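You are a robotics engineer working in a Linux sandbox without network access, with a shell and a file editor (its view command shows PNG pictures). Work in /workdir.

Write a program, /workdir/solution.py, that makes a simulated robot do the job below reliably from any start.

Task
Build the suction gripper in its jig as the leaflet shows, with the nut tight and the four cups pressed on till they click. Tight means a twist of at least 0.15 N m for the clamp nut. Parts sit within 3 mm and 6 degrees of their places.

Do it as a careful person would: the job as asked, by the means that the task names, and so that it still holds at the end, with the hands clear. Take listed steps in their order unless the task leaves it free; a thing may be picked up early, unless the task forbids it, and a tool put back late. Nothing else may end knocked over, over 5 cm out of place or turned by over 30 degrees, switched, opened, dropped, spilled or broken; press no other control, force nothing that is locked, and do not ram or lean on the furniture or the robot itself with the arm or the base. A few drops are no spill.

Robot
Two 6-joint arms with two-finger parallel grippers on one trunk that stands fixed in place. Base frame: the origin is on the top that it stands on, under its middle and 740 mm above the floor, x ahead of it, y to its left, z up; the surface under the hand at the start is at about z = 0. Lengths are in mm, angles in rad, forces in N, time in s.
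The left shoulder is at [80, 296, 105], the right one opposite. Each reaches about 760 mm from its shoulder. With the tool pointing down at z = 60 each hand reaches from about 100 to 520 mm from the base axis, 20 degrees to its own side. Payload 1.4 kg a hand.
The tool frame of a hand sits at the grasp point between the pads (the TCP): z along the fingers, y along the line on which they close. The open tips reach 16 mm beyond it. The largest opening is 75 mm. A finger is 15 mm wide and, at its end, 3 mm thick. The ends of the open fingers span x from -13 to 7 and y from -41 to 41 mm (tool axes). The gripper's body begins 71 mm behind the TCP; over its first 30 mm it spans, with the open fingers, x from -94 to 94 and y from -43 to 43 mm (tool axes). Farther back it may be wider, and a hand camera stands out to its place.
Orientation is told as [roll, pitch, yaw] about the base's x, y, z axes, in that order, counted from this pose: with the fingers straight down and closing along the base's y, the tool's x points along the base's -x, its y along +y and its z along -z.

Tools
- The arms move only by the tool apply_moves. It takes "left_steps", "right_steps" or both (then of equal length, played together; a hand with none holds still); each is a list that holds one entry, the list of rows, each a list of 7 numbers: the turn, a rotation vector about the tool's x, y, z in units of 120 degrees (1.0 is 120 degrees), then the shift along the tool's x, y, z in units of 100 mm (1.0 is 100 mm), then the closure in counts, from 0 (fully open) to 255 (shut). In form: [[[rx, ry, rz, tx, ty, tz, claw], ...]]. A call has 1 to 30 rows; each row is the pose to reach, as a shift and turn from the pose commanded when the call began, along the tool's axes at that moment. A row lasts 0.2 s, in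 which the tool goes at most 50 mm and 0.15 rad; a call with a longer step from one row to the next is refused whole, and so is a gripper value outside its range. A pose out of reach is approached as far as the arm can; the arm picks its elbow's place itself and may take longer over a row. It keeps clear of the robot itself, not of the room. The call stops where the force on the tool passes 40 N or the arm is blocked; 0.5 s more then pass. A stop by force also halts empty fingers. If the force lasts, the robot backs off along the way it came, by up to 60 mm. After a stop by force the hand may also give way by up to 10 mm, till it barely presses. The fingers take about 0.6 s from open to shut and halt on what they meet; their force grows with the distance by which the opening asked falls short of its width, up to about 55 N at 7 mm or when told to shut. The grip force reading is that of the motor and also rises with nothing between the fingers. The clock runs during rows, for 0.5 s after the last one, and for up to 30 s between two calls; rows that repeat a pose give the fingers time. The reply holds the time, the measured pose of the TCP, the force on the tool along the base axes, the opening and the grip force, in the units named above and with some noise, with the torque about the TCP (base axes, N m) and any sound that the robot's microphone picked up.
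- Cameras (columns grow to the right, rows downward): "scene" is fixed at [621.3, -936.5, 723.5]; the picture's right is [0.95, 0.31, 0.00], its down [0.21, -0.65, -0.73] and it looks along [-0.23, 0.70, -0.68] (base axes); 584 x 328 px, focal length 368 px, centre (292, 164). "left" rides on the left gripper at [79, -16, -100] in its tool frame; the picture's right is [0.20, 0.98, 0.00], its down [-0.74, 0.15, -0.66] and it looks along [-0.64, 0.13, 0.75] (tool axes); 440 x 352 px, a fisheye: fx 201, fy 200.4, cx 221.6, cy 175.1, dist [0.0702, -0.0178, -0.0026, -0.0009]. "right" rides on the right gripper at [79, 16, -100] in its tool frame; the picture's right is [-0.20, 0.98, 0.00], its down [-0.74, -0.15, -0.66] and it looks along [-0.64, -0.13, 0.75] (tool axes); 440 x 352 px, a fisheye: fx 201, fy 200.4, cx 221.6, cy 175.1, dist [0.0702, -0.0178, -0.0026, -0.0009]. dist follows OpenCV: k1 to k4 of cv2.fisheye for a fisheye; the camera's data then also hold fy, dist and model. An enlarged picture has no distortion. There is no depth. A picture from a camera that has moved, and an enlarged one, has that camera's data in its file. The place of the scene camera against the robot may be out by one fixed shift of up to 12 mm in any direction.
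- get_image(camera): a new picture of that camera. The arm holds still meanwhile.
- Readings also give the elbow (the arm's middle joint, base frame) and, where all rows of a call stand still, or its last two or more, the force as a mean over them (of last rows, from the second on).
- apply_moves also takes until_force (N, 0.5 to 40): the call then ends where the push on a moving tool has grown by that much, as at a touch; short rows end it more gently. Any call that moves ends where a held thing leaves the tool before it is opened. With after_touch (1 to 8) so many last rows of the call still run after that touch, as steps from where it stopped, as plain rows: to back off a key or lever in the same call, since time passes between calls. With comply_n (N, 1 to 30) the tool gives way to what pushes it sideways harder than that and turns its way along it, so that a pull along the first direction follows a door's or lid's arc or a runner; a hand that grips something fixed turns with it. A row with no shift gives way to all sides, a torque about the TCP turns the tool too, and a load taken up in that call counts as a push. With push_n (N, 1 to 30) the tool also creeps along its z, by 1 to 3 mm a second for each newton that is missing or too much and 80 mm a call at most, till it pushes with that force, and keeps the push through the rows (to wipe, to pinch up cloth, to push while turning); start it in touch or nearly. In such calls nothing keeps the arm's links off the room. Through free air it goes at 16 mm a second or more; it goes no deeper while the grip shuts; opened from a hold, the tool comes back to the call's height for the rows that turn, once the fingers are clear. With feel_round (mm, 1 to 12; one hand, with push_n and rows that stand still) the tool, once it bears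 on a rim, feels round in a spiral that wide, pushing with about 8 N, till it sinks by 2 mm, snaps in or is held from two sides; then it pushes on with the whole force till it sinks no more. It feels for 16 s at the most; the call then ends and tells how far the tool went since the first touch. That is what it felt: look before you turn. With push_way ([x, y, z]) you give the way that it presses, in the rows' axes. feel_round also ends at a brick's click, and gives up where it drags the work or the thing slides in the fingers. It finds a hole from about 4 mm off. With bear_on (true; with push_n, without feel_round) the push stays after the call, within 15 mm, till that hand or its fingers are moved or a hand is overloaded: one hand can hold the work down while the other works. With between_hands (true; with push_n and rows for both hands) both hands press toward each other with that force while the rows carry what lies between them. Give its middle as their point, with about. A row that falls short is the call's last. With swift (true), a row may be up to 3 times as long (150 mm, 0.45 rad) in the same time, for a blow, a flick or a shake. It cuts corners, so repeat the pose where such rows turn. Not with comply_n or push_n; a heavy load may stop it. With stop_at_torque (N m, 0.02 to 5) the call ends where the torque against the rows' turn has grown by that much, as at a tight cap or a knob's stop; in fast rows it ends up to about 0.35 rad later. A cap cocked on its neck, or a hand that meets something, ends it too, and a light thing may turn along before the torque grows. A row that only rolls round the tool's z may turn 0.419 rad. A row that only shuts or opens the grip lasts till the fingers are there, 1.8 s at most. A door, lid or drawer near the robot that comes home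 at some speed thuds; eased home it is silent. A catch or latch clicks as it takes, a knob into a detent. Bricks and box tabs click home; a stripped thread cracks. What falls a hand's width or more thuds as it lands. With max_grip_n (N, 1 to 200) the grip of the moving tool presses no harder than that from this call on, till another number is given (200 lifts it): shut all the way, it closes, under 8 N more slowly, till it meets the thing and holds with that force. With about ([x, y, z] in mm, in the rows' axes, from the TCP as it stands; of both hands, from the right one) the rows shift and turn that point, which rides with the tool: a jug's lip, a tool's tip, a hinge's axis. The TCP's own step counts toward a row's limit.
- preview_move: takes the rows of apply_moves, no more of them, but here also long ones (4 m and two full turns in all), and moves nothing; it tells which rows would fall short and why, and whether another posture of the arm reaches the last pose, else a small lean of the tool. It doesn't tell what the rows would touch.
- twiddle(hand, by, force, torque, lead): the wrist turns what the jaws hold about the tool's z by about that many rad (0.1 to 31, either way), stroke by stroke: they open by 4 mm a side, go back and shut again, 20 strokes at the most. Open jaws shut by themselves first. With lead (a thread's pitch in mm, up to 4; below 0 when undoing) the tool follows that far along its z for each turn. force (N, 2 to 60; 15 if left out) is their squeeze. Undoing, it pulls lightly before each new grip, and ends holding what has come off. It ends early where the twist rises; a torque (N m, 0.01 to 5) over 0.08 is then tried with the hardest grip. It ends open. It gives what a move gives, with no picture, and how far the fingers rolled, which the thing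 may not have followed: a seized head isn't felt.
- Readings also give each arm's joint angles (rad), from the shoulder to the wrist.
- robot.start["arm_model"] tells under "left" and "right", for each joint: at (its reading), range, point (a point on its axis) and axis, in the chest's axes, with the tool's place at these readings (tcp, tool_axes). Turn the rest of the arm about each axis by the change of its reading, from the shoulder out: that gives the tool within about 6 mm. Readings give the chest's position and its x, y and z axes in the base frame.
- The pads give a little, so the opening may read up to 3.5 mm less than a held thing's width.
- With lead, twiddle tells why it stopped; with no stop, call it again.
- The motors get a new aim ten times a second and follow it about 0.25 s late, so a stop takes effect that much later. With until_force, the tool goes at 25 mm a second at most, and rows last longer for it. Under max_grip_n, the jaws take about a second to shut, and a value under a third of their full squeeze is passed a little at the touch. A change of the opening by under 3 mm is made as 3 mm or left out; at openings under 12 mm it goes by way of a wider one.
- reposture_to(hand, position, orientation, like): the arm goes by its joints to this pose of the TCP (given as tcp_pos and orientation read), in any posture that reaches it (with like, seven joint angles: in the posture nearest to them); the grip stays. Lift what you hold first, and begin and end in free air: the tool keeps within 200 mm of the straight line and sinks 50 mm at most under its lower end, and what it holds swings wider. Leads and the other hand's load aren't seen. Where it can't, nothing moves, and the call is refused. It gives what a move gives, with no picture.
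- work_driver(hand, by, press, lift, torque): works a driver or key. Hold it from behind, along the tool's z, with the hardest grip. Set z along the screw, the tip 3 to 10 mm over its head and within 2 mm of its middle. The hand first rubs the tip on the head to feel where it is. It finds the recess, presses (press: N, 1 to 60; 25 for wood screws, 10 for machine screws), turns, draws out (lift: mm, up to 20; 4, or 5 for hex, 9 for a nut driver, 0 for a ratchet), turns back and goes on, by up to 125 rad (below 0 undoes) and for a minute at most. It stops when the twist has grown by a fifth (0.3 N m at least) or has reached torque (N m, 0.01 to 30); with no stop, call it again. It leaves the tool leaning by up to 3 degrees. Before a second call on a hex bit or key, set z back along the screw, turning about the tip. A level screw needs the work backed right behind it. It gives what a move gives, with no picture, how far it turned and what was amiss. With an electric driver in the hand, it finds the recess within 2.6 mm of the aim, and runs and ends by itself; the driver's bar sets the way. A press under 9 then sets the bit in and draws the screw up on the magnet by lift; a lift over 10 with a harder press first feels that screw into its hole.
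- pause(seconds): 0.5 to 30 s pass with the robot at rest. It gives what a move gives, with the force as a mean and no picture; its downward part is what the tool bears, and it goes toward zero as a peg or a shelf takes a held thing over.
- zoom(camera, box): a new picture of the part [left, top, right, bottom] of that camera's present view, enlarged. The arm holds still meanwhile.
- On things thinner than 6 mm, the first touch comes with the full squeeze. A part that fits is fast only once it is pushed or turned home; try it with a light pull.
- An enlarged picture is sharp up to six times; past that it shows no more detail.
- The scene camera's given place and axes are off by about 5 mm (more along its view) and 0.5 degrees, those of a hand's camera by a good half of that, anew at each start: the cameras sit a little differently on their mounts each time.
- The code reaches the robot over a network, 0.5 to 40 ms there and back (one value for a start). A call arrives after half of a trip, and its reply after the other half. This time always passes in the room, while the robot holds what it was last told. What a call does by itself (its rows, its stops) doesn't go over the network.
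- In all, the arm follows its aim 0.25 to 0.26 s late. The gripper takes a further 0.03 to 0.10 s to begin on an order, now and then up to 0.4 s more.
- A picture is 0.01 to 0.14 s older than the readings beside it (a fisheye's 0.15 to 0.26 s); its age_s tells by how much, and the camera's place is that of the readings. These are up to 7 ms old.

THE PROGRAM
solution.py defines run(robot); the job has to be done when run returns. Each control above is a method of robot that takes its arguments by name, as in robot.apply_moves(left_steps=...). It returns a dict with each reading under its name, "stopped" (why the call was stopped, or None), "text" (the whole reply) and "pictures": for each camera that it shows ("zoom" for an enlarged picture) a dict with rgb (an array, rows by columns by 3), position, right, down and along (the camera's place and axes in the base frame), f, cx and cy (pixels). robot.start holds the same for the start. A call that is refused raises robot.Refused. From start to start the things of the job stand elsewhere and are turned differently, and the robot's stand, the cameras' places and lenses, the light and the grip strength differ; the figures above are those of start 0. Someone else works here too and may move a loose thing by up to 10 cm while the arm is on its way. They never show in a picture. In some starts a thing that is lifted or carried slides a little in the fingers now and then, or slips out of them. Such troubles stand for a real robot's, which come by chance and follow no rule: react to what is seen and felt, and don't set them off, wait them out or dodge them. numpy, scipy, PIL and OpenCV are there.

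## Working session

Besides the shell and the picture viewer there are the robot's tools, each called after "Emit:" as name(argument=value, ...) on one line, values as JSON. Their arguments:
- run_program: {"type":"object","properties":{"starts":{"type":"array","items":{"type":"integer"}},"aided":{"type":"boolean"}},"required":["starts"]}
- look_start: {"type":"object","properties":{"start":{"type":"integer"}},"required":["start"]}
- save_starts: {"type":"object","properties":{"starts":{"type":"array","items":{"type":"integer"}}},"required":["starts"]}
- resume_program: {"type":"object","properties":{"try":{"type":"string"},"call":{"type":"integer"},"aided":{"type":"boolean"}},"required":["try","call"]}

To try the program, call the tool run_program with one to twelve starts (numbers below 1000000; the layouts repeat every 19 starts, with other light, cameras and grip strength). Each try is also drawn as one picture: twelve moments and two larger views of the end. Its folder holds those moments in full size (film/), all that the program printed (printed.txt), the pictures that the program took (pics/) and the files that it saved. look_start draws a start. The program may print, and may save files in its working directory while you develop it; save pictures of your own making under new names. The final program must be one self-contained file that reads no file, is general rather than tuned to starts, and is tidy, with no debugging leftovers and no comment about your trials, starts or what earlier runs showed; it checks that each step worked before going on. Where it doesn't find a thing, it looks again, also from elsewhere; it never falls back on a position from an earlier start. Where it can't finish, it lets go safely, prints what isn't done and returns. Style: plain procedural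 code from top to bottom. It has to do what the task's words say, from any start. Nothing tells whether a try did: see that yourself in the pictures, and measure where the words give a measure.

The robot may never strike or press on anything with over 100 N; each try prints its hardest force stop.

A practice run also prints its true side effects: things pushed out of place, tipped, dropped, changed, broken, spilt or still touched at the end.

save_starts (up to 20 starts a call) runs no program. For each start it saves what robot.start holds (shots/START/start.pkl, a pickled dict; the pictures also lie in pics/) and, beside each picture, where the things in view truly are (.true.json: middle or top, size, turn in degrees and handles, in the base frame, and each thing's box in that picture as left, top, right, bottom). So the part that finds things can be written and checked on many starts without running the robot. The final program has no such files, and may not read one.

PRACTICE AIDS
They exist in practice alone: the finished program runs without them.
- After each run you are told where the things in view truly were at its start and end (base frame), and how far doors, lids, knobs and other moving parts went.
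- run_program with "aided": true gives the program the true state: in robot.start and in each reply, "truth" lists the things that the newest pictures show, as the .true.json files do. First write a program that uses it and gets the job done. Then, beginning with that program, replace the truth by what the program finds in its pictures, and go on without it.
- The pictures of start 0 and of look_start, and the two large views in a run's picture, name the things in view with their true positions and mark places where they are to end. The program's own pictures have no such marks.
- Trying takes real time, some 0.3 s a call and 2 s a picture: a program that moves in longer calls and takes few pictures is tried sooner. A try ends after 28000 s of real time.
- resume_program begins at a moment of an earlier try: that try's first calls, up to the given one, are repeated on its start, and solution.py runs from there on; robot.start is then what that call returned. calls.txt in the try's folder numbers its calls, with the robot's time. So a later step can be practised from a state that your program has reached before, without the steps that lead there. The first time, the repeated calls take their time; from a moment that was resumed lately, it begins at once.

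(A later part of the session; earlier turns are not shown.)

```bash
cd /workdir && cat src/50_survey.py
```

```text
# ------------------------------------------------------------------ looking

STOCK = {"hub": 1, "stem": 4, "long arm": 1, "short arm": 1, "ejector": 1, "nut": 1, "spring": 4, "cup": 4}
TABLE_MIDDLE, TABLE_REACH = np.array([350.0, 0.0]), 760


def things(kind=None, state=None):
    return [t for t in S["things"] if kind in (None, t["kind"]) and state in (None, t["state"])]


def add_thing(kind, pose, state="loose"):
    S["things"].append(dict(kind=kind, pose=pose, state=state, failures=[]))
    log("add", kind, vector(pose)[:3], np.degrees(yaw_of(pose)))  # dev
    return S["things"][-1]


def forget(thing):
    """Strikes off a part that is not where it was thought to be; the next search begins there."""
    S["things"] = [other for other in S["things"] if other is not thing]
    S["lost at"] = thing["pose"][:3, 3]
    log("FORGET", thing["kind"], thing["pose"][:3, 3])  # dev


def on_table(T):
    """The same pose, level and with the table at its proper height."""
    return upright(T[0, 3], T[1, 3], yaw_of(T))


def nearest_twin(kind, T, like):
    """Of the poses in which a thing looks the same as at T, the one nearest to another."""
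    spin, folds = yaw_of(inv(T) @ like), KINDS[kind]["folds"]
    return T @ turn(2, spin - wrap(spin, 2 * np.pi / folds) if folds else spin)


def bodies(camera, but=(), margin=None):
    """All that a camera may see, as (shape, pose); with a margin, as hulls that are so much too big."""
    found = []
    for thing in S["things"]:
        about = KINDS[thing["kind"]]
        if about["shape"] and thing["state"] != "held" and not any(thing is b for b in but):
            found.append((about["shape"] if margin is None else filled(about["hulls"], margin), thing["pose"]))
    for hand in HANDS:
        arm = S[hand]
        found.append((fingers(arm["gap"]), tool_at(hand)) if hand == camera else (filled(arm_hulls(hand), 8), np.eye(4)))
        if arm["load"] and not any(arm["load"] is b for b in but):
            found.append((KINDS[arm["load"]["kind"]]["shape"], tool_at(hand) @ arm["grip"]))
    return found


def peek(hand, points, margin=10.0):
    """An enlarged picture from a hand's camera that takes in the points and so many mm round them."""
    arm = S[hand]
    pose, lens = tool_at(hand) @ arm["lens"], arm["fisheye"]
    local = moved(inv(pose), np.reshape(points, (-1, 3)))
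    uv, extra = project(lens, local), (margin * lens["f"] / norm(local))[:, None]
    limit = np.array(lens["size"])
    low, high = np.clip((uv - extra).min(0), 0, limit), np.clip((uv + extra).max(0), 0, limit)
    side = np.clip((high - low).max(), 60, 300)
    corner = np.clip((low + high - side) / 2, 0, limit - side)
    reply = S["robot"].zoom(camera=hand, box=[int(v) for v in (*corner, *(corner + side))])
    return prepared(reply["pictures"]["zoom"], pose)


def corners_of(kind, T):
    signs = np.array(list(itertools.product((-1, 1), repeat=3)))
    return np.vstack([moved(T @ frame, signs * half) for frame, half, _ in KINDS[kind]["hulls"]])


def scene_picture():
    """The scene camera's view of the table at four times its size, pieced together."""
    whole = prepared(S["robot"].get_image(camera="scene")["pictures"]["scene"])
    width, height = np.array(whole["size"]) // 4
    rgb = cv2.resize(whole["rgb"][:4 * height, :4 * width].astype(np.float32), None, fx=4, fy=4)
    spots = pixels(whole, table_spots(40))
    for i, j in np.unique((spots[inside(whole, spots, 0)] // [width, height]).astype(int).clip(0, 3), axis=0):
        box = [int(v) for v in (i * width, j * height, (i + 1) * width, (j + 1) * height)]
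        tile = cv2.resize(S["robot"].zoom(camera="scene", box=box)["pictures"]["zoom"]["rgb"], (4 * width, 4 * height))
        area = rgb[4 * box[1]:4 * box[3], 4 * box[0]:4 * box[2]]
        area[:] = tile * (area.mean((0, 1)) / tile.mean((0, 1)))
    picture = prepared(dict(whole, rgb=rgb, f=4 * whole["f"], cx=4 * whole["cx"], cy=4 * whole["cy"]))
    return dict(picture, pose=S["scene error"] @ picture["told"])


def table_spots(step):
    """Spots on the table that a hand can reach."""
    spots = np.stack(np.meshgrid(np.arange(-60, 800, step), np.arange(-720, 721, step), 0.0), -1).reshape(-1, 3)
    reach = np.array([norm(spots[:, :2] - S[hand]["base"][:2]) for hand in HANDS]).min(0)
    return spots[(reach > 110) & (reach < 740)]


def parked(hand, swing):
    return np.array([swing * np.sign(S[hand]["base"][1]), -0.45, 1.9, 1.45, 0, 0])


def park_swings(hand):
    """The swings at which an arm can wait, those that hide least from the scene camera first."""
    whole, spots = S["scene"], table_spots(25)
    weight, swings = np.exp(-(norm(spots[:, :2] - [330, 0]) / 350) ** 2), np.array([0.9, 1.2, 1.5, 1.9, 2.3])
    seen = [weight @ sampled(open_view(whole, [(filled(arm_hulls(hand, parked(hand, swing))), np.eye(4))]), pixels(whole, spots))
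            for swing in swings]
    return swings[np.argsort(-np.array(seen) / weight.sum() + 0.02 * np.abs(swings - 1.5))]


def draw_back(hand, swing):
    """Folds an arm and swings it aside; nothing on the table has to be known for that."""
    folded = parked(hand, swing)
    return follow(hand, spaced(hand, [S[hand]["q"], np.r_[S[hand]["q"][0], folded[1:]], folded], 38, 0.115), 75)


def find_jig(camera, picture, centre, reach):
    """Adds the jig if a picture shows it; the scene camera is levelled by it."""
    found = find(picture, "jig", centre, reach, bodies(camera, margin=8), sureness=12)
    log("jig", camera, [f[:2] for f in found])  # dev
    if found and found[0][0] > 0.6:
        seen = fit_pose([picture], KINDS["jig"]["shape"], found[0][2], [5, 5, 8, 0.006, 0.006, 0.02], bodies(camera))[0]
        jig = on_table(shift(0.5 * (at_height(picture, pixels(picture, seen[:3, 3]), 0) - seen[:3, 3])) @ seen)
        picture["pose"] = jig @ inv(seen) @ picture["pose"]
        S["jig"], S["adrift"] = add_thing("jig", jig, "fixed"), camera != "scene"
        if camera == "scene":
            S["scene error"] = jig @ inv(seen)


def find_jig_and_leaflet():
    """Finds both: with the scene camera, or else with the hands' cameras from high up. Returns the scene camera's picture."""
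    for choice in range(2):
        for hand in HANDS:
            draw_back(hand, park_swings(hand)[choice])
        overview = scene_picture()
        S["overview"] = open_view(S["scene"], bodies("scene", margin=10))
        if not things("jig"):
            find_jig("scene", overview, TABLE_MIDDLE, 450)
        if things("jig"):
            find_leaflet("scene", overview)
        if things("leaflet"):
            return overview
    for (shoulder, elbow), swing, hand in itertools.product(((-0.42, 1.62), (-0.55, 1.45)), (0.3, -0.4, 1.0), HANDS):
        if not things("leaflet") and go_to(hand, np.r_[parked(hand, swing)[0], shoulder, elbow, 1.45, 0, 0], 75):
            picture = peek(hand, moved(tool_at(hand), [[x, y, 300] for x in (-200, 120) for y in (-300, 300)]))
            if not things("jig"):
                find_jig(hand, picture, at_height(picture, np.array(picture["size"]) / 2, 0), 300)
                if things("jig"):
                    find_leaflet("scene", overview)
            if things("jig") and not things("leaflet"):
                find_leaflet(hand, picture)
    return overview


def find_leaflet(camera, picture):
    hiding = bodies(camera, margin=8)
    mask, shape, fits = open_view(picture, hiding), KINDS["leaflet"]["shape"], []
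    for spot in blobs(picture, mask, "leaflet", TABLE_MIDDLE, TABLE_REACH, KINDS["leaflet"]["middle"][2])[:2]:
        facing = np.arctan2(spot[1], spot[0]) - np.pi / 2
        trials = [slide(picture, mask, "leaflet", upright(spot[0], spot[1], facing + yaw) @ shift(0, 26), 120)
                  for yaw in np.arange(-1.2, 1.21, 0.12)]
        for standing, T in sorted(trials, key=lambda trial: -trial[0])[:5]:
            for nudge in (-20, 0, 20):
                P, share = settle_on_table(picture, "leaflet", T @ shift(0, nudge), hiding, 25, 2)
                fits.append((share + slide(picture, mask, "leaflet", P, 0)[0], P))
    merit, T = max(fits, key=lambda fit: fit[0], default=(0, None))
    log("leaflet", merit, np.round(sorted([f[0] for f in fits])[::-1], 2))  # dev
    if merit > 0.65:
        add_thing("leaflet", on_table(T), "fixed")
        along = nearest_twin("jig", S["jig"]["pose"], T)
        add_thing("wall", upright(T[0, 3], T[1, 3], yaw_of(along)) @ shift(0, 110), "fixed")


def find_tray(picture, hiding):
    mask = open_view(picture, hiding)
    for spot in blobs(picture, mask, "tray", TABLE_MIDDLE, TABLE_REACH, KINDS["tray"]["middle"][2])[:1]:
        standing, T = slide(picture, mask, "tray", upright(*spot[:2]), 30)
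        if standing > 0.5:
            add_thing("tray", on_table(T), "fixed")


def sight_jig(hand, sighting, reach):
    """Measures the jig in a picture from a hand's camera; returns whether it was seen well."""
    arm, jig, shape = S[hand], S["jig"]["pose"], KINDS["jig"]["shape"]
    tool = tool_at(hand, sighting["q"])
    picture, hiding, T = dict(sighting["picture"], pose=tool @ arm["lens"]), [(fingers(75), tool)], jig
    if reach > 15:
        found = find(picture, "jig", jig[:2, 3], 3 * reach, hiding, sureness=15)
        T = nearest_twin("jig", found[0][2], jig) if found else jig
    px = max(min(reach, 15) * scale_at(picture, T[:3, 3]), 6)
    T, share, count, doubt = fit_pose([picture], shape, T, [20, 20, 20, 0.1, 0.1, 0.1], hiding, np.geomspace(px, 2.5, 5))
    log("sight jig", hand, round(share, 2), count, round(picture["f"]), vector(inv(jig) @ T) * [1, 1, 1, 1000, 1000, 1000], np.sqrt(np.diag(doubt)) * [1, 1, 1, 1000, 1000, 1000])  # dev
    if share < 0.85: show("jig", picture, [(shape, T)], hiding)  # dev
    doubt = 2 * doubt + np.diag(np.square([0.5, 0.5, 0.3, 0.001, 0.001, 0.002]))
    sighting.update(seen=inv(picture["pose"]) @ T, weight=np.linalg.cholesky(inv(doubt)))
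    return share > 0.7 and count > 60


def viewpoints(hand, swings, count):
    """Random arm angles at which the hand points downward, well clear of all things."""
    angles = S["dice"].uniform([swings[0], -0.6, 0.7, 0, -0.6, -1.9], [swings[1], 1.2, 2.5, 1.45, 0.6, 1.9], (count, 6))
    tools = tool_at(hand, angles)
    able = (tools[:, 2, 2] < -0.65) & (tools[:, 2, 3] > 120) & (tools[:, 2, 3] < 330)
    room, lowest = clearance(tools[able], gripper_balls(hand, 75), obstacles(hand, other_parked=True), 60)
    return angles[able][(room > 55) & (lowest > 110)]


def in_view(hand, angles, points):
    """For each set of angles: which points the hand's camera shows clear of the fingers, and the way to them."""
    tools = tool_at(hand, angles)
    sight = points - (tools @ S[hand]["lens"])[:, None, :3, 3]
    local = sight @ tools[:, :3, :3]
    ahead, aside = np.arctan2(-local[..., 0], local[..., 2]), np.arctan2(np.abs(local[..., 1]), norm(local[..., ::2]))
    return (ahead > 0) & (ahead < 0.6) & (aside < 0.6), sight


def jig_views(hand, count):
    """Arm angles, as unlike as may be, from which the hand's camera has a good view of the jig."""
    jig = S["jig"]["pose"]
    way = jig[:2, 3] - S[hand]["base"][:2]
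    angles = viewpoints(hand, np.arctan2(way[1], way[0]) + np.array([-0.7, 0.7]), 30000)
    shown, sight = in_view(hand, angles, moved(jig, [[x, y, 23] for x in (-120, 0, 120) for y in (-82, 0, 82)]))
    distance = norm(sight[:, 4])
    good = (shown.mean(1) > 0.6) & (distance < max(300, norm(way) - 170)) & (sight[:, 4, 2] < -0.55 * distance)
    angles, merit = angles[good], (shown.mean(1) + distance / 400 - 0.1 * norm(angles[:, 4:]))[good]
    log("views", len(angles))  # dev
    views = [angles[merit.argmax()]] if len(angles) else []
    while 0 < len(views) < count:
        views.append(angles[np.argmax(norm((angles[:, None] - views) * [2, 1.5, 1.5, 1.5, 1.5, 0.7]).min(1))])
    return views


def learn_lens(hand, pictures):
    """Finds how a hand's camera truly sits, from its view of the open fingers."""
    arm = S[hand]
    own, shape, lens = [dict(picture, pose=arm["told lens"]) for picture in pictures], fingers(75), arm["told lens"]
    spread = [4, 4, 8, 0.005, 0.005, 0.005]
    fits = [fit_pose(own[:2], shape, np.eye(4), spread, (), (20, 10, 5, 2.5), lens, [x, 0, z, 0, 0, 0], 60)
            for x, z in itertools.product((-4, 0, 4), (-8, 0, 8))]
    start = vector(inv(lens) @ max(fits, key=lambda fit: fit[1])[0] @ lens)
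    T, share, _, _ = fit_pose(own, shape, np.eye(4), spread, (), (5, 3, 2.5), lens, start, 150)
    log("lens", hand, np.round([f[1] for f in fits], 2), share, vector(T) * [1, 1, 1, 1000, 1000, 1000])  # dev
    show("lens", own[0], [(fingers(75), T)], [])  # dev
    arm["lens"] = inv(T) @ arm["told lens"]
    adopt(hand, arm["errors"])


def anchor_jig(hand):
    """Moves a jig that only a hand's camera has found so that this arm stands where it is told to."""
    arm = S[hand]
    drift = upright(*(arm["base"][:2] + arm["errors"][7:9]), arm["errors"][0] + arm["errors"][12]) @ shift(*-arm["base"][:2])
    S["jig"]["pose"], S["adrift"] = inv(drift) @ S["jig"]["pose"], False
    log("anchor", milli(drift), S["jig"]["pose"][:3, 3])  # dev
    arm["errors"][[0, 7, 8, 12]] = 0
    learn_errors(hand)


def calibrate(hand, count):
    """Learns an arm's errors from views of the jig. Returns whether there were enough."""
    arm, views, sightings, close_ups = S[hand], jig_views(hand, count), [], []
    while views:
        view = views.pop(np.argmin(norm(np.array(views) - arm["q"])) if sightings else 0)
        if not go_to(hand, view, 75):
            continue
        reach = 40 if len(arm["sightings"]) < 2 else 15
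        sightings.append(dict(q=arm["q"], picture=peek(hand, corners_of("jig", S["jig"]["pose"]), reach)))
        if len(close_ups) < 4:
            close_ups.append(peek(hand, moved(tool_at(hand), [[0, 45, 10], [0, -45, 10]])))
        if sight_jig(hand, sightings[-1], reach):
            arm["sightings"].append(sightings[-1])
            learn_errors(hand)
    if arm["sightings"]:
        learn_lens(hand, close_ups)
        arm["sightings"] = [sighting for sighting in sightings if sight_jig(hand, sighting, 6)]
    if len(arm["sightings"]) < 3:
        return False
    learn_errors(hand)
    if S["adrift"]:
        anchor_jig(hand)
    log(hand, "errors", arm["errors"][:6] * 1000, arm["errors"][6:] * ([1] * 4 + [1000] * 3 + [1] * 3 + [1000] * 3), "rms", S["rms"], len(arm["sightings"]))  # dev
    return True


def label_side():
    """Finds the jig's axes as the leaflet has them, with the label toward -x."""
    patch, ink = np.stack(np.meshgrid(np.arange(-108, -35, 0.5), np.arange(-74, -54, 0.5), 23.0), -1)[:, :, 0], np.zeros(2)
    sightings = [sighting for hand in HANDS for sighting in S[hand]["sightings"]]
    for sighting, side in itertools.product(sightings, (0, 1)):
        picture = sighting["picture"]
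        uv = project(picture, moved(sighting["seen"] @ turn(2, side * np.pi), patch))
        light = sampled(np.log(picture["planes"][..., 0] + 4), uv)
        detail = np.abs(light - cv2.GaussianBlur(light, (0, 0), 4)) * inside(picture, uv)
        ink[side] += np.minimum(detail, 0.05).mean()
    log("label", ink * 1000)  # dev
    for sighting in sightings:
        del sighting["picture"]
    S["front"] = S["jig"]["pose"] @ turn(2, np.pi * ink.argmax())


def missing():
    return [kind for kind, count in STOCK.items() if len(things(kind)) < count]


def take_stock(camera, picture, centre, reach):
    """Adds the missing parts that a picture shows."""
    if not things("tray"):
        find_tray(picture, bodies(camera, margin=4))
    for kind in sorted(missing(), key=lambda kind: KINDS[kind]["tint"] not in HUES):
        lacking = STOCK[kind] - len(things(kind))
        found = find(picture, kind, centre, reach, bodies(camera, margin=2), most=lacking, sureness=3)
        log("stock", camera, kind, [(round(float(a), 2), round(float(b), 2), *T[:2, 3].round().astype(int).tolist()) for a, b, T in found])  # dev
        for share, _, T in found:
            if share > 0.6 and len(things(kind)) < STOCK[kind] and is_free(kind, T):
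                add_thing(kind, on_table(T))


def is_free(kind, T):
    """Whether a thing could stand there, beside all else that is known."""
    centre = moved(T, KINDS[kind]["middle"])[None]
    return all(distances(centre, one)[0] > 5 for one in thing_hulls() + arm_hulls("left")[:2] + arm_hulls("right")[:2])


def search(kinds):
    """Looks over the table with the hands' cameras, from one place after another, until no part of these kinds is missing.

    It begins near where a part was lost, or else with what the scene camera could not see.
    """
    near, S["lost at"] = S["lost at"], None
    spots = moved(S["front"], np.stack(np.meshgrid(np.arange(-600, 601, 25), np.arange(-380, 330, 25), 15), -1).reshape(-1, 3))
    spots = spots[np.all([distances(spots, one) > 5 for one in thing_hulls(things(state="loose"))], axis=0)]
    worth = np.exp(-(norm((moved(inv(S["front"]), spots)) / [520, 300, 1e9])) ** 4)
    if near is None:
        worth *= 1 - 0.7 * sampled(S["overview"], pixels(S["scene"], spots))
    else:
        worth = 0.01 * worth + np.exp(-(norm(spots[:, :2] - near[:2]) / 130) ** 2)
    views = []
    for hand in HANDS:
        angles = viewpoints(hand, (-2.3, 2.3), 7000)
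        shown, sight = in_view(hand, angles, spots)
        views += [(hand, q, good) for q, good in zip(angles, shown & (norm(sight) < 400) & (sight[..., 2] < -0.6 * norm(sight)))]
    for _ in range(30):
        if not set(missing()) & set(kinds):
            break
        hand, q, good = views.pop(np.argmax([worth[good].sum() * (1 + 0.4 * (hand == S["working"])) for hand, _, good in views]))
        if good.any() and go_to(hand, q, 75):
            picture = peek(hand, spots[good], 25)
            log("search", hand, spots[good].mean(0), good.sum(), round(worth.sum()), missing())  # dev
            take_stock(hand, picture, spots[good].mean(0)[:2], 260)
            worth[good] *= 0.5 - 0.38 * sampled(open_view(picture, bodies(hand)), pixels(picture, spots[good]))


def make_room(hand, goal=None):
    """Parks the other arm before this one sets to work, on the side away from the angles that it goes to."""
    other, S["working"] = other_of(hand), hand
    if goal is not None:
        tools, balls = tool_at(hand, goal)[None], gripper_balls(hand, 75)
        rests = [S[other]["rest"]] + [parked(other, swing) for swing in (1.5, 0.9, 0.3, 2.2)]
        S[other]["rest"] = max(rests, key=lambda q: clearance(tools, balls, arm_hulls(other, q)[2:], 110.0)[0][0])
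    return norm(S[other]["q"] - S[other]["rest"]) < 0.2 or travel(other, S[other]["rest"], 75)


def go_to(hand, goal, gap=None):
    return not np.isnan(goal).any() and make_room(hand, goal) and travel(hand, goal, gap)


def begin(robot):
    S.update(robot=robot, things=[], heard="", working=None, dice=np.random.default_rng(0),
             scene=prepared(robot.start["pictures"]["scene"]))
    S["scene error"], S["lost at"] = np.eye(4), None
    S["count"] = 0  # dev
    for hand in HANDS:
        shoulder = robot.start["arm_model"][hand]["point"]
        base = np.array([*shoulder[0][:2], robot.start["chest position"][2]])
        S[hand] = dict(base=base, bias=np.zeros(6), claw=0, load=None, sightings=[], levels=[],
                       fisheye=prepared(robot.start["pictures"][hand]))
    note(robot.start)
    for hand in HANDS:
        arm = S[hand]
        arm["lens"] = arm["told lens"] = inv(forward(hand, arm["q"])) @ arm["fisheye"]["told"]
        adopt(hand, np.zeros(len(DOUBT)))
    for hand in HANDS:
        S[hand]["rest"] = parked(hand, park_swings(hand)[0])
        reset_aim(hand)
    add_thing("mast", np.eye(4), "fixed")


def survey():
    """Finds all things and learns both arms' errors. Returns what stands in the way of the job, if anything."""
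    picture = find_jig_and_leaflet()
    if not things("leaflet"):
        return "the jig or the leaflet was not found"
    take_stock("scene", picture, TABLE_MIDDLE, TABLE_REACH)
    S["main"] = min(HANDS, key=lambda hand: norm(S["jig"]["pose"][:2, 3] - S[hand]["base"][:2]))
    for hand in sorted(HANDS, key=lambda hand: (hand == S["main"]) != S["adrift"]):
        if not calibrate(hand, 10 if hand == S["main"] else 7):
            return "the %s arm could not be measured against the jig" % hand
    label_side()
    search(STOCK)
```

```bash
cd /workdir && cat src/60_plan.py src/70_handle.py
```

```text
# ------------------------------------------------------- choosing how to hold

PAD = np.array([-0.5, 0, 7.0])  # the middle of the pads' grip, in the tool's axes
ALL_ROUND = np.radians(np.arange(0, 360, 15))
TILTS = np.radians([0, 12, 24, 35, 45, 52])

# width: between the pads; holds: the points to grip; headings: where the fingers' back edges may point;
# entry: how far above its seat a part first meets what takes it; keys: the points that have to meet their mates.
GRIPS = {
    "hub": dict(width=14, holds=[(0, 0, 42)], headings=ALL_ROUND, entry=12.5, keys=[(25, 25, 0), (-25, -25, 0)]),
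    "stem": dict(width=10, holds=[(0, 0, 42)], headings=ALL_ROUND, entry=12.5, keys=[(0, 0, 0)]),
    "long arm": dict(width=24, holds=[(-23, 0, 13), (23, 0, 13)], headings=[0, np.pi], entry=49, keys=[(95, 0, 0), (-95, 0, 0)]),
    "short arm": dict(width=24, holds=[(0, y, 13) for y in (-32, -26, 26, 32)], headings=[np.pi / 2, -np.pi / 2], entry=49,
                      keys=[(0, 60, 0), (0, -60, 0)]),
    "ejector": dict(width=48, holds=[(0, 0, 14)], headings=[0, np.pi], entry=31, keys=[(0, 17, 0), (0, -17, 0)]),
    "nut": dict(width=30, holds=[(0, 0, 14)], headings=ALL_ROUND, entry=9, keys=[(0, 0, 0)]),
    "spring": dict(width=16, holds=[(0, 0, 15)], headings=ALL_ROUND, entry=33, keys=[(0, 0, 0)]),
    "cup": dict(width=40, squeeze=18, give=12, holds=[(0, 0, 22)], headings=ALL_ROUND, entry=9, keys=[(0, 0, 0)]),
}


def wide_gap(kind):
    return min(GRIPS[kind]["width"] + 24, 75)


def narrow_gap(kind):
    return GRIPS[kind]["width"] + 9


def grasps(kind):
    """Tool poses in a part's axes, as (class, turn about the part's axis), and how awkward each class is.

    A round part is held alike from all sides, so one class has them all.
    """
    about, poses, awkward = GRIPS[kind], [], []
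    groups = [[heading] for heading in about["headings"]] if KINDS[kind]["folds"] else [about["headings"]]
    for hold, tilt, headings in itertools.product(about["holds"], TILTS, groups):
        poses.append(shift(*hold) @ turn(2, headings) @ turn(1, -tilt) @ DOWN @ shift(-PAD))
        awkward.append(((tilt - 0.21) / 0.3) ** 2 + norm(np.array(hold[:2])) / 30)
    return np.array(poses), np.array(awkward)


def effort(hand, tools, gap, hulls, rise):
    """How hard it is to put the open gripper at each pose, coming from rise (mm) above; inf where it can't be done."""
    flat = tools.reshape(-1, 4, 4)
    q, cost = angles_for(hand, flat), np.full(len(flat), np.inf)
    able = np.flatnonzero(in_range(q, 0.02) & in_range(angles_for(hand, shift(0, 0, rise) @ flat)) & (flat[:, 2, 2] < -0.4))
    if len(able):
        balls = gripper_balls(hand, gap)
        room, lowest = clearance(flat[able], balls, hulls, 20.0)
        room = np.minimum(room, clearance(shift(0, 0, 25) @ flat[able], balls, hulls, 20.0)[0])
        strain = 1.5 * q[able, 4] ** 2 + 0.15 * q[able, 5] ** 2 + 3 * np.maximum(1 - q[able, 2], 0) + 2 * np.maximum(q[able, 2] - 2.3, 0)
        cost[able] = np.where((room > 1.5) & (lowest > 1.2), strain + 5 * np.exp(-room / 5), np.inf)
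    return cost.reshape(tools.shape[:-2])


def twins(kind, T):
    """All the poses in which a part is the same as at T."""
    folds = KINDS[kind]["folds"]
    return T @ turn(2, np.arange(folds) * 2 * np.pi / folds if folds else ALL_ROUND)


def resting_places(thing, count):
    """Poses on free parts of the table at which a part can be set down for a new grip."""
    jig, hulls = S["jig"]["pose"], thing_hulls([thing]) + arm_hulls("left")[:2] + arm_hulls("right")[:2]
    table = things("wall")[0]["pose"]
    spots = np.c_[S["dice"].uniform([60, -560, -np.pi], [520, 560, np.pi], (40 * count, 3))]
    poses = np.array([upright(*spot) for spot in spots])
    local = moved(inv(table), poses[:, :3, 3])
    reach = norm(poses[:, :2, 3] - S[S["main"]]["base"][:2])
    poses = poses[(local[:, 1] > -740) & (np.abs(local[:, 0] - moved(inv(table), jig[:3, 3])[0]) < 480) & (reach > 170) & (reach < 500)]
    room, _ = clearance(poses, load_balls(thing["kind"], np.eye(4)), hulls, 40.0)
    poses, room = poses[room > 14], room[room > 14]
    return poses[:count], 2 * np.exp(-room[:count] / 20)


def plan(thing, seat):
    """The first step of the best way to bring a part to its seat, by way of the table if need be.

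    Returns the hand, the tool's pose on the part, and where to set it down (None for the seat); or None.
    """
    kind, main = thing["kind"], S["main"]
    tools, awkward = grasps(kind)
    hulls = {hand: obstacles(hand, [thing], other_parked=True) for hand in HANDS}
    seats = twins(kind, seat) if KINDS[kind]["folds"] else seat[None]
    seating = effort(main, seats[:, None, None] @ tools, narrow_gap(kind), hulls[main], GRIPS[kind]["entry"] + 12).min((0, 2)) + awkward
    if kind == "nut":
        seating[tools[:, 0, 2, 2] > -0.999] = np.inf  # the hand has to turn it about its own axis
    taking = {hand: effort(hand, on_table(thing["pose"]) @ tools, wide_gap(kind), hulls[hand], 10)
              + thing["failures"].count(hand) * S["dice"].uniform(0.5, 3, tools.shape[:2]) for hand in HANDS}
    onward, places = {hand: np.where(hand == main, seating, np.inf) for hand in HANDS}, {hand: [None] * len(tools) for hand in HANDS}
    if (taking[main].min(1) + seating).min() > 5:
        poses, tight = resting_places(thing, 60 if KINDS[kind]["folds"] else 25)
        resting = {hand: effort(hand, poses[:, None, None] @ tools, wide_gap(kind), hulls[hand], 10).min(2) for hand in HANDS}
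        for _ in range(3 if len(poses) else 0):
            rest = np.min([(resting[hand] + onward[hand]).min(1) for hand in HANDS], axis=0) + tight + 3
            for hand in HANDS:
                through = resting[hand] + rest[:, None] + 0.3 * awkward
                for k in np.flatnonzero(through.min(0) < onward[hand]):
                    onward[hand][k], places[hand][k] = through[:, k].min(), poses[through[:, k].argmin()]
    totals = {hand: taking[hand] + onward[hand][:, None] for hand in HANDS}
    hand = min(HANDS, key=lambda hand: totals[hand].min())
    k, side = np.unravel_index(totals[hand].argmin(), totals[hand].shape)
    log("plan", kind, thing["pose"][:2, 3], hand, "cost", round(totals[hand].min(), 1), "tilt", round(np.degrees(np.pi - lean_of(tools[k, side]))), "to", None if places[hand][k] is None else places[hand][k][:2, 3])  # dev
    return (hand, tools[k, side], places[hand][k]) if totals[hand].min() < np.inf else None


# ------------------------------------------------------------ handling parts

ASIDE = [(0, 0)] + [(r * np.cos(2.4 * k), r * np.sin(2.4 * k)) for k, r in enumerate(np.linspace(1.1, 2, 5))]
THREAD = 7.5  # how far the nut has to be screwed down


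def middle_of(thing):
    return moved(thing["pose"], KINDS[thing["kind"]]["middle"])


def rest_of(T):
    """How a thing at T rests on the table, wherever that is."""
    return shift(-T[0, 3], -T[1, 3]) @ T


def relocate(hand, picture, thing, reach):
    """Fits a loose part near where it was last seen; returns whether it is there."""
    kind, hiding = thing["kind"], bodies(hand, but=[thing])
    standing, T = slide(picture, open_view(picture, hiding), kind, on_table(thing["pose"]), reach)
    T, share = settle_on_table(picture, kind, T, hiding, 0.03 * KINDS[kind]["size"] + 2.5, 1.0, thorough=True)
    log("   relocate", kind, round(float(standing), 2), round(float(share), 2), T[:3, 3] - thing["pose"][:3, 3], round(wrap(yaw_of(T) - yaw_of(thing["pose"])), 3), round(picture["f"]))  # dev
    if reach > 20 or share < 0.6: show(kind, picture, [(KINDS[kind]["shape"], T)], hiding)  # dev
    if share > 0.55:
        thing["pose"] = T
    return share > 0.55


def review(hand, target):
    """Checks the part under the hand and those round it, which may have been moved. Returns whether it was found."""
    picture = peek(hand, middle_of(target), 140)
    for thing in sorted(things(state="loose"), key=lambda thing: norm(middle_of(thing) - middle_of(target))):
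        kind, old = thing["kind"], thing["pose"]
        marks = pixels(picture, corners_of(kind, old))
        shown = sampled(open_view(picture, bodies(hand, but=[thing])), marks).mean() > 0.6
        if thing is target or (shown and norm(middle_of(thing) - middle_of(target)) < 130):
            if not relocate(hand, picture, thing, 18):
                found = find(picture, kind, old[:2, 3], 125, bodies(hand, but=[thing], margin=2), sureness=2)
                log("   lost", kind, [(round(float(a), 2), T[:2, 3] - old[:2, 3]) for a, _, T in found])  # dev
                if found and found[0][0] > 0.6:
                    thing["pose"] = found[0][2]
                elif thing is target:
                    return False
    return True


def measure(hand, thing):
    """Takes a close-up of a loose part; returns whether it shows.

    Its size in the picture tells how far off it is, and so how high over the table the arm truly is.
    """
    arm, kind = S[hand], thing["kind"]
    picture = peek(hand, corners_of(kind, thing["pose"]), 16)
    if not relocate(hand, picture, thing, 21):
        return False
    rough = kind == "spring"
    T, share, _, _ = fit_pose([picture], KINDS[kind]["shape"], on_table(thing["pose"]) if rough else thing["pose"],
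                              [4, 4, 0.7 if rough else 4, 0.004, 0.004, 0.05], bodies(hand, but=[thing]), [], shift(middle_of(thing)),
                              finish=narrowing(picture, kind, thing["pose"], 1.6 if rough else 1.3))
    log("   measure", kind, round(float(share), 2), T[:3, 3] - thing["pose"][:3, 3], "z", round(T[2, 3], 2))  # dev
    show("measure " + kind, picture, [(KINDS[kind]["shape"], T)], bodies(hand, but=[thing]))  # dev
    if share > 0.6:
        seen = inv(picture["pose"]) @ T
        if not rough:
            arm["levels"].append([*arm["q"], *seen[:3, 3]])
            learn_errors(hand)
        T = tool_at(hand) @ arm["lens"] @ seen
        thing["pose"] = shift(0, 0, np.clip(T[2, 3], -3, 3)) @ on_table(T)
    return True


def holding(hand):
    arm = S[hand]
    about = arm["load"] and GRIPS[arm["load"]["kind"]]
    return bool(about) and -5 - about.get("give", 0) < arm["gap"] + 1.5 - about["width"] < 5


def set_gap(hand, gap, squeeze=200):
    """Opens or shuts the fingers; a soft squeeze takes its time."""
    for _ in range(6):
        before = S[hand]["gap"]
        send(hand, [S[hand]["q"]] * (2 if squeeze == 200 else 5), gap, max_grip_n=squeeze)
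        if squeeze == 200 or abs(S[hand]["gap"] - before) < 0.5:
            break


def rise(hand, height, gap=None):
    return glide(hand, above(hand, tool_at(hand), height), gap)


def pick(hand, thing, grasp):
    """Takes a loose part with the tool at grasp, in the part's axes. Returns whether it is held."""
    arm, kind, known = S[hand], thing["kind"], thing["pose"]
    T = known @ grasp
    if not go_to(hand, angles_for(hand, above(hand, T, 108 - T[2, 3])), wide_gap(kind)):
        return False
    if not (review(hand, thing) and measure(hand, thing)):
        forget(thing)
        return False
    thing["pose"] = nearest_twin(kind, thing["pose"], known)
    T = thing["pose"] @ grasp
    if norm(T[:2, 3] - (known @ grasp)[:2, 3]) > 25 or effort(hand, on_table(thing["pose"]) @ grasp, wide_gap(kind), obstacles(hand, [thing]), 10) == np.inf:
        return False
    glide(hand, above(hand, T, 108 - T[2, 3]))
    glide(hand, above(hand, T, 10))
    settle(hand, T, 0, 1.2, PAD[None], rounds=4)
    seen = inv(tool_at(hand)) @ thing["pose"]
    set_gap(hand, 0, GRIPS[kind].get("squeeze", 200))
    arm["load"] = thing
    arm["grip"] = arm["taken"] = squared(kind, inv(tool_at(hand)) @ thing["pose"])
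    thing["state"] = "held"
    log("   closed", arm["gap"], milli(seen @ grasp), milli(arm["grip"] @ grasp))  # dev
    if holding(hand):
        rise(hand, 40)
    if not holding(hand):
        log("   NOT HELD", arm["gap"])  # dev
        arm["load"], thing["state"] = None, "loose"
        set_gap(hand, wide_gap(kind))
        rise(hand, 60)
    return holding(hand)


def squared(kind, grip):
    """A part's pose in the tool's axes after the pads have centred it and turned it square to themselves."""
    own = moved(inv(grip), PAD)
    closing = grip[1, :3] * [1, 1, 0]
    if len(GRIPS[kind]["headings"]) == 2:
        closing = np.round(closing)
    closing = unit(closing)
    pivot = moved(grip, own - closing * (own @ closing))
    R = motion([0, 0, 0, *np.cross(grip[:3, :3] @ closing, [0, 1, 0])])
    return shift(pivot * [1, 0, 1]) @ R @ shift(-pivot) @ grip


def let_go(hand, state, pose):
    """Opens the fingers and lifts them clear of the part, which is now at pose."""
    arm, thing = S[hand], S[hand]["load"]
    set_gap(hand, narrow_gap(thing["kind"]))
    arm["load"] = None
    thing.update(state=state, pose=pose)
    rise(hand, max(corners_of(thing["kind"], pose)[:, 2].max() + 32 - tool_at(hand)[2, 3], 25))
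    reset_aim(hand)


def best_twin(hand, T, gap, rise):
    """Of the poses like T for the held part, the one that suits the arm best."""
    arm = S[hand]
    poses = twins(arm["load"]["kind"], T)
    cost = effort(hand, shift(0, 0, 3) @ poses @ inv(arm["grip"]), gap, obstacles(hand, other_parked=True), rise)
    return poses[cost.argmin()] if cost.min() < np.inf else None


def put(hand, place):
    """Sets the held part down on the table."""
    arm, kind = S[hand], S[hand]["load"]["kind"]
    twin = best_twin(hand, place, wide_gap(kind), 10)
    T = (place if twin is None else twin) @ inv(arm["grip"])
    if twin is None or not go_to(hand, angles_for(hand, above(hand, T, 60))):
        return False
    glide(hand, above(hand, T, 4))
    glide(hand, shift(0, 0, -2) @ T, step=3)
    log("   put", milli(inv(T @ arm["grip"]) @ tool_at(hand) @ arm["grip"]))  # dev
    let_go(hand, "loose", on_table(tool_at(hand) @ arm["grip"]))
    return True


def built_shape():
    jig = S["jig"]["pose"]
    return KINDS["jig"]["shape"] + [part for thing in things(state="built") if thing["kind"] != "spring"
                                    for part in placed(KINDS[thing["kind"]]["shape"], inv(jig) @ thing["pose"])]


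def check_grip(hand, picture):
    """Measures how the held part sits in the fingers. Returns whether it was seen well.

    Unless the picture clearly says otherwise, it still sits nearly as it was taken.
    """
    arm, kind, tool = S[hand], S[hand]["load"]["kind"], tool_at(hand)
    hiding, known, pad, shape = bodies(hand, but=[arm["load"]]), tool @ arm["taken"], tool @ shift(PAD), KINDS[kind]["shape"]
    slid, merit, _, _ = fit_pose([picture], shape, tool @ arm["grip"], [4, 1, 4, 0.015, 0.04, 0.02], hiding, [], pad,
                                 finish=narrowing(picture, kind, known, 2.5))
    T, share, _, _ = fit_pose([picture], shape, known, [0.25, 0.15, 0.25, 0.002, 0.003, 0.003], hiding, [], pad,
                              0.5 * vector(inv(pad) @ slid @ inv(known) @ pad), finish=narrowing(picture, kind, known, 1.3))
    log("   loose", round(float(merit), 2), milli(inv(pad) @ slid @ inv(known) @ pad))  # dev
    if merit > max(share + 0.1, 0.5):
        T, share, arm["taken"] = slid, merit, inv(tool) @ nearest_twin(kind, slid, known)
    log("   in hand", round(float(share), 2), milli(inv(pad) @ T @ inv(known) @ pad), round(picture["f"]))  # dev
    if share > 0.5:
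        arm["grip"] = inv(tool) @ nearest_twin(kind, T, known)
    return share > 0.5


def seat_in(hand, picture, seat):
    """Measures the jig, with what is built in it, in a picture. Returns the seat as this arm now sees it."""
    jig, px = S["jig"]["pose"], scale_at(picture, seat[:3, 3])
    hiding = bodies(hand, but=[S["jig"], *[thing for thing in things(state="built") if thing["kind"] != "spring"]])
    seen, share, count, doubt = fit_pose([picture], built_shape(), jig, [2, 2, 0.7, 0.003, 0.003, 0.006], hiding,
                                         [max(3 * px, 5), max(1.5 * px, 4)], shift(seat[:3, 3]), finish=[max(px, 3), 2.5])
    log("   jig", round(float(share), 2), count, milli(inv(shift(seat[:3, 3])) @ seen @ inv(jig) @ shift(seat[:3, 3])), np.sqrt(np.diag(doubt))[:3])  # dev
    S["seen"] = seen  # dev
    return seen @ inv(jig) @ seat if share > 0.4 and count > 15 else seat


def aim_at(hand, seat):
    """Measures the held part and the jig in one picture. Returns the seat as this arm now sees it."""
    arm, kind = S[hand], S[hand]["load"]["kind"]
    picture = peek(hand, np.vstack([corners_of(kind, tool_at(hand) @ arm["grip"]), moved(seat, GRIPS[kind]["keys"])]), 14)
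    check_grip(hand, picture)
    seen = seat_in(hand, picture, seat)
    show("aim " + kind, picture, [(built_shape(), S["seen"]), (KINDS[kind]["shape"], tool_at(hand) @ arm["grip"])], [(fingers(arm["gap"]), tool_at(hand))])  # dev
    return seen


def inspect(hand, thing):
    """Looks at a part that has been let go in its seat. Returns whether it sits there."""
    kind, seat = thing["kind"], thing["pose"]
    picture = peek(hand, corners_of(kind, seat), 22)
    thing["state"] = "placed"
    seen = seat_in(hand, picture, seat)
    hiding = bodies(hand, but=[thing])
    T, share, count, _ = fit_pose([picture], KINDS[kind]["shape"], seen, [0.6, 0.6, 2, 0.01, 0.01, 0.02], hiding, [],
                                  finish=narrowing(picture, kind, seen, 2))
    log("   inspect", kind, round(float(share), 2), count, milli(inv(seen) @ T))  # dev
    show("inspect " + kind, picture, [(KINDS[kind]["shape"], T)], hiding)  # dev
    thing["state"] = "built"
    return share > 0.45 and norm((inv(seen) @ T)[:3, 3]) < 2.5


def over(hand, seat):
    """Where the held part is, in the axes of its seat."""
    return inv(seat) @ tool_at(hand) @ S[hand]["grip"]


def line_up(hand, seat, aside):
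    """Holds the part just over its seat, so that sinking brings it to the mouth. Returns the seat as the arm sees it."""
    arm, about = S[hand], GRIPS[S[hand]["load"]["kind"]]
    glide(hand, shift(0, 0, about["entry"] + 12) @ seat @ inv(arm["grip"]), step=8)
    for look in range(4):
        seen = aim_at(hand, seat)
        meeting, keys = shift(*aside, about["entry"] - 0.5) @ seen @ inv(arm["grip"]), moved(arm["grip"], about["keys"])
        log("   miss", round(miss_of(hand, meeting, keys), 2))  # dev
        if look == 3 or (look and miss_of(hand, meeting, keys) < 0.5 + 0.2 * look):
            break
        settle(hand, meeting, 5, 0.5, keys)
    log("   hover", milli(over(hand, seen)), arm["force"])  # dev
    return seen


def work_down(hand, seen, height):
    """Lets the part down to a height over its seat, shaking it where it catches. Returns whether it got there."""
    arm = S[hand]
    for side in (1.3, 2.0, 2.6):
        if over(hand, seen)[2, 3] > height:
            wiggle(hand, arm["grip"][:3, 3], 2.5, side, 150)
            log("   wiggled", milli(over(hand, seen)), arm["force"])  # dev
    return over(hand, seen)[2, 3] <= height


def insert(hand, seat):
    """Lowers the held part into its seat. Returns the seat as the arm sees it, if the part is home."""
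    arm, kind = S[hand], S[hand]["load"]["kind"]
    entry = GRIPS[kind]["entry"]
    seat = best_twin(hand, seat, narrow_gap(kind), entry + 12)
    if seat is None or not go_to(hand, angles_for(hand, above(hand, shift(0, 0, entry) @ seat @ inv(arm["grip"]), 30))):
        return None
    for aside in ASIDE:
        if not holding(hand):
            break
        seen = line_up(hand, seat, aside)
        sink(hand, over(hand, seen)[2, 3] - entry + 6)
        log("   sunk", milli(over(hand, seen)), arm["force"])  # dev
        checkpoint("sunk " + kind)  # dev
        if kind == "nut":
            wiggle(hand, arm["grip"][:3, 3], 2.5, 1.3, 150)
            log("   wiggled", milli(over(hand, seen)), arm["force"])  # dev
            if abs(over(hand, seen)[2, 3] - THREAD) < 2:
                return seen
        elif work_down(hand, seen, entry - 4):
            glide(hand, shift(0, 0, -3) @ seen @ inv(arm["grip"]), step=4)
            log("   down", milli(over(hand, seen)), arm["force"])  # dev
            if work_down(hand, seen, 3.5 if kind == "cup" else 2) and holding(hand):
                return seen
    return None
```

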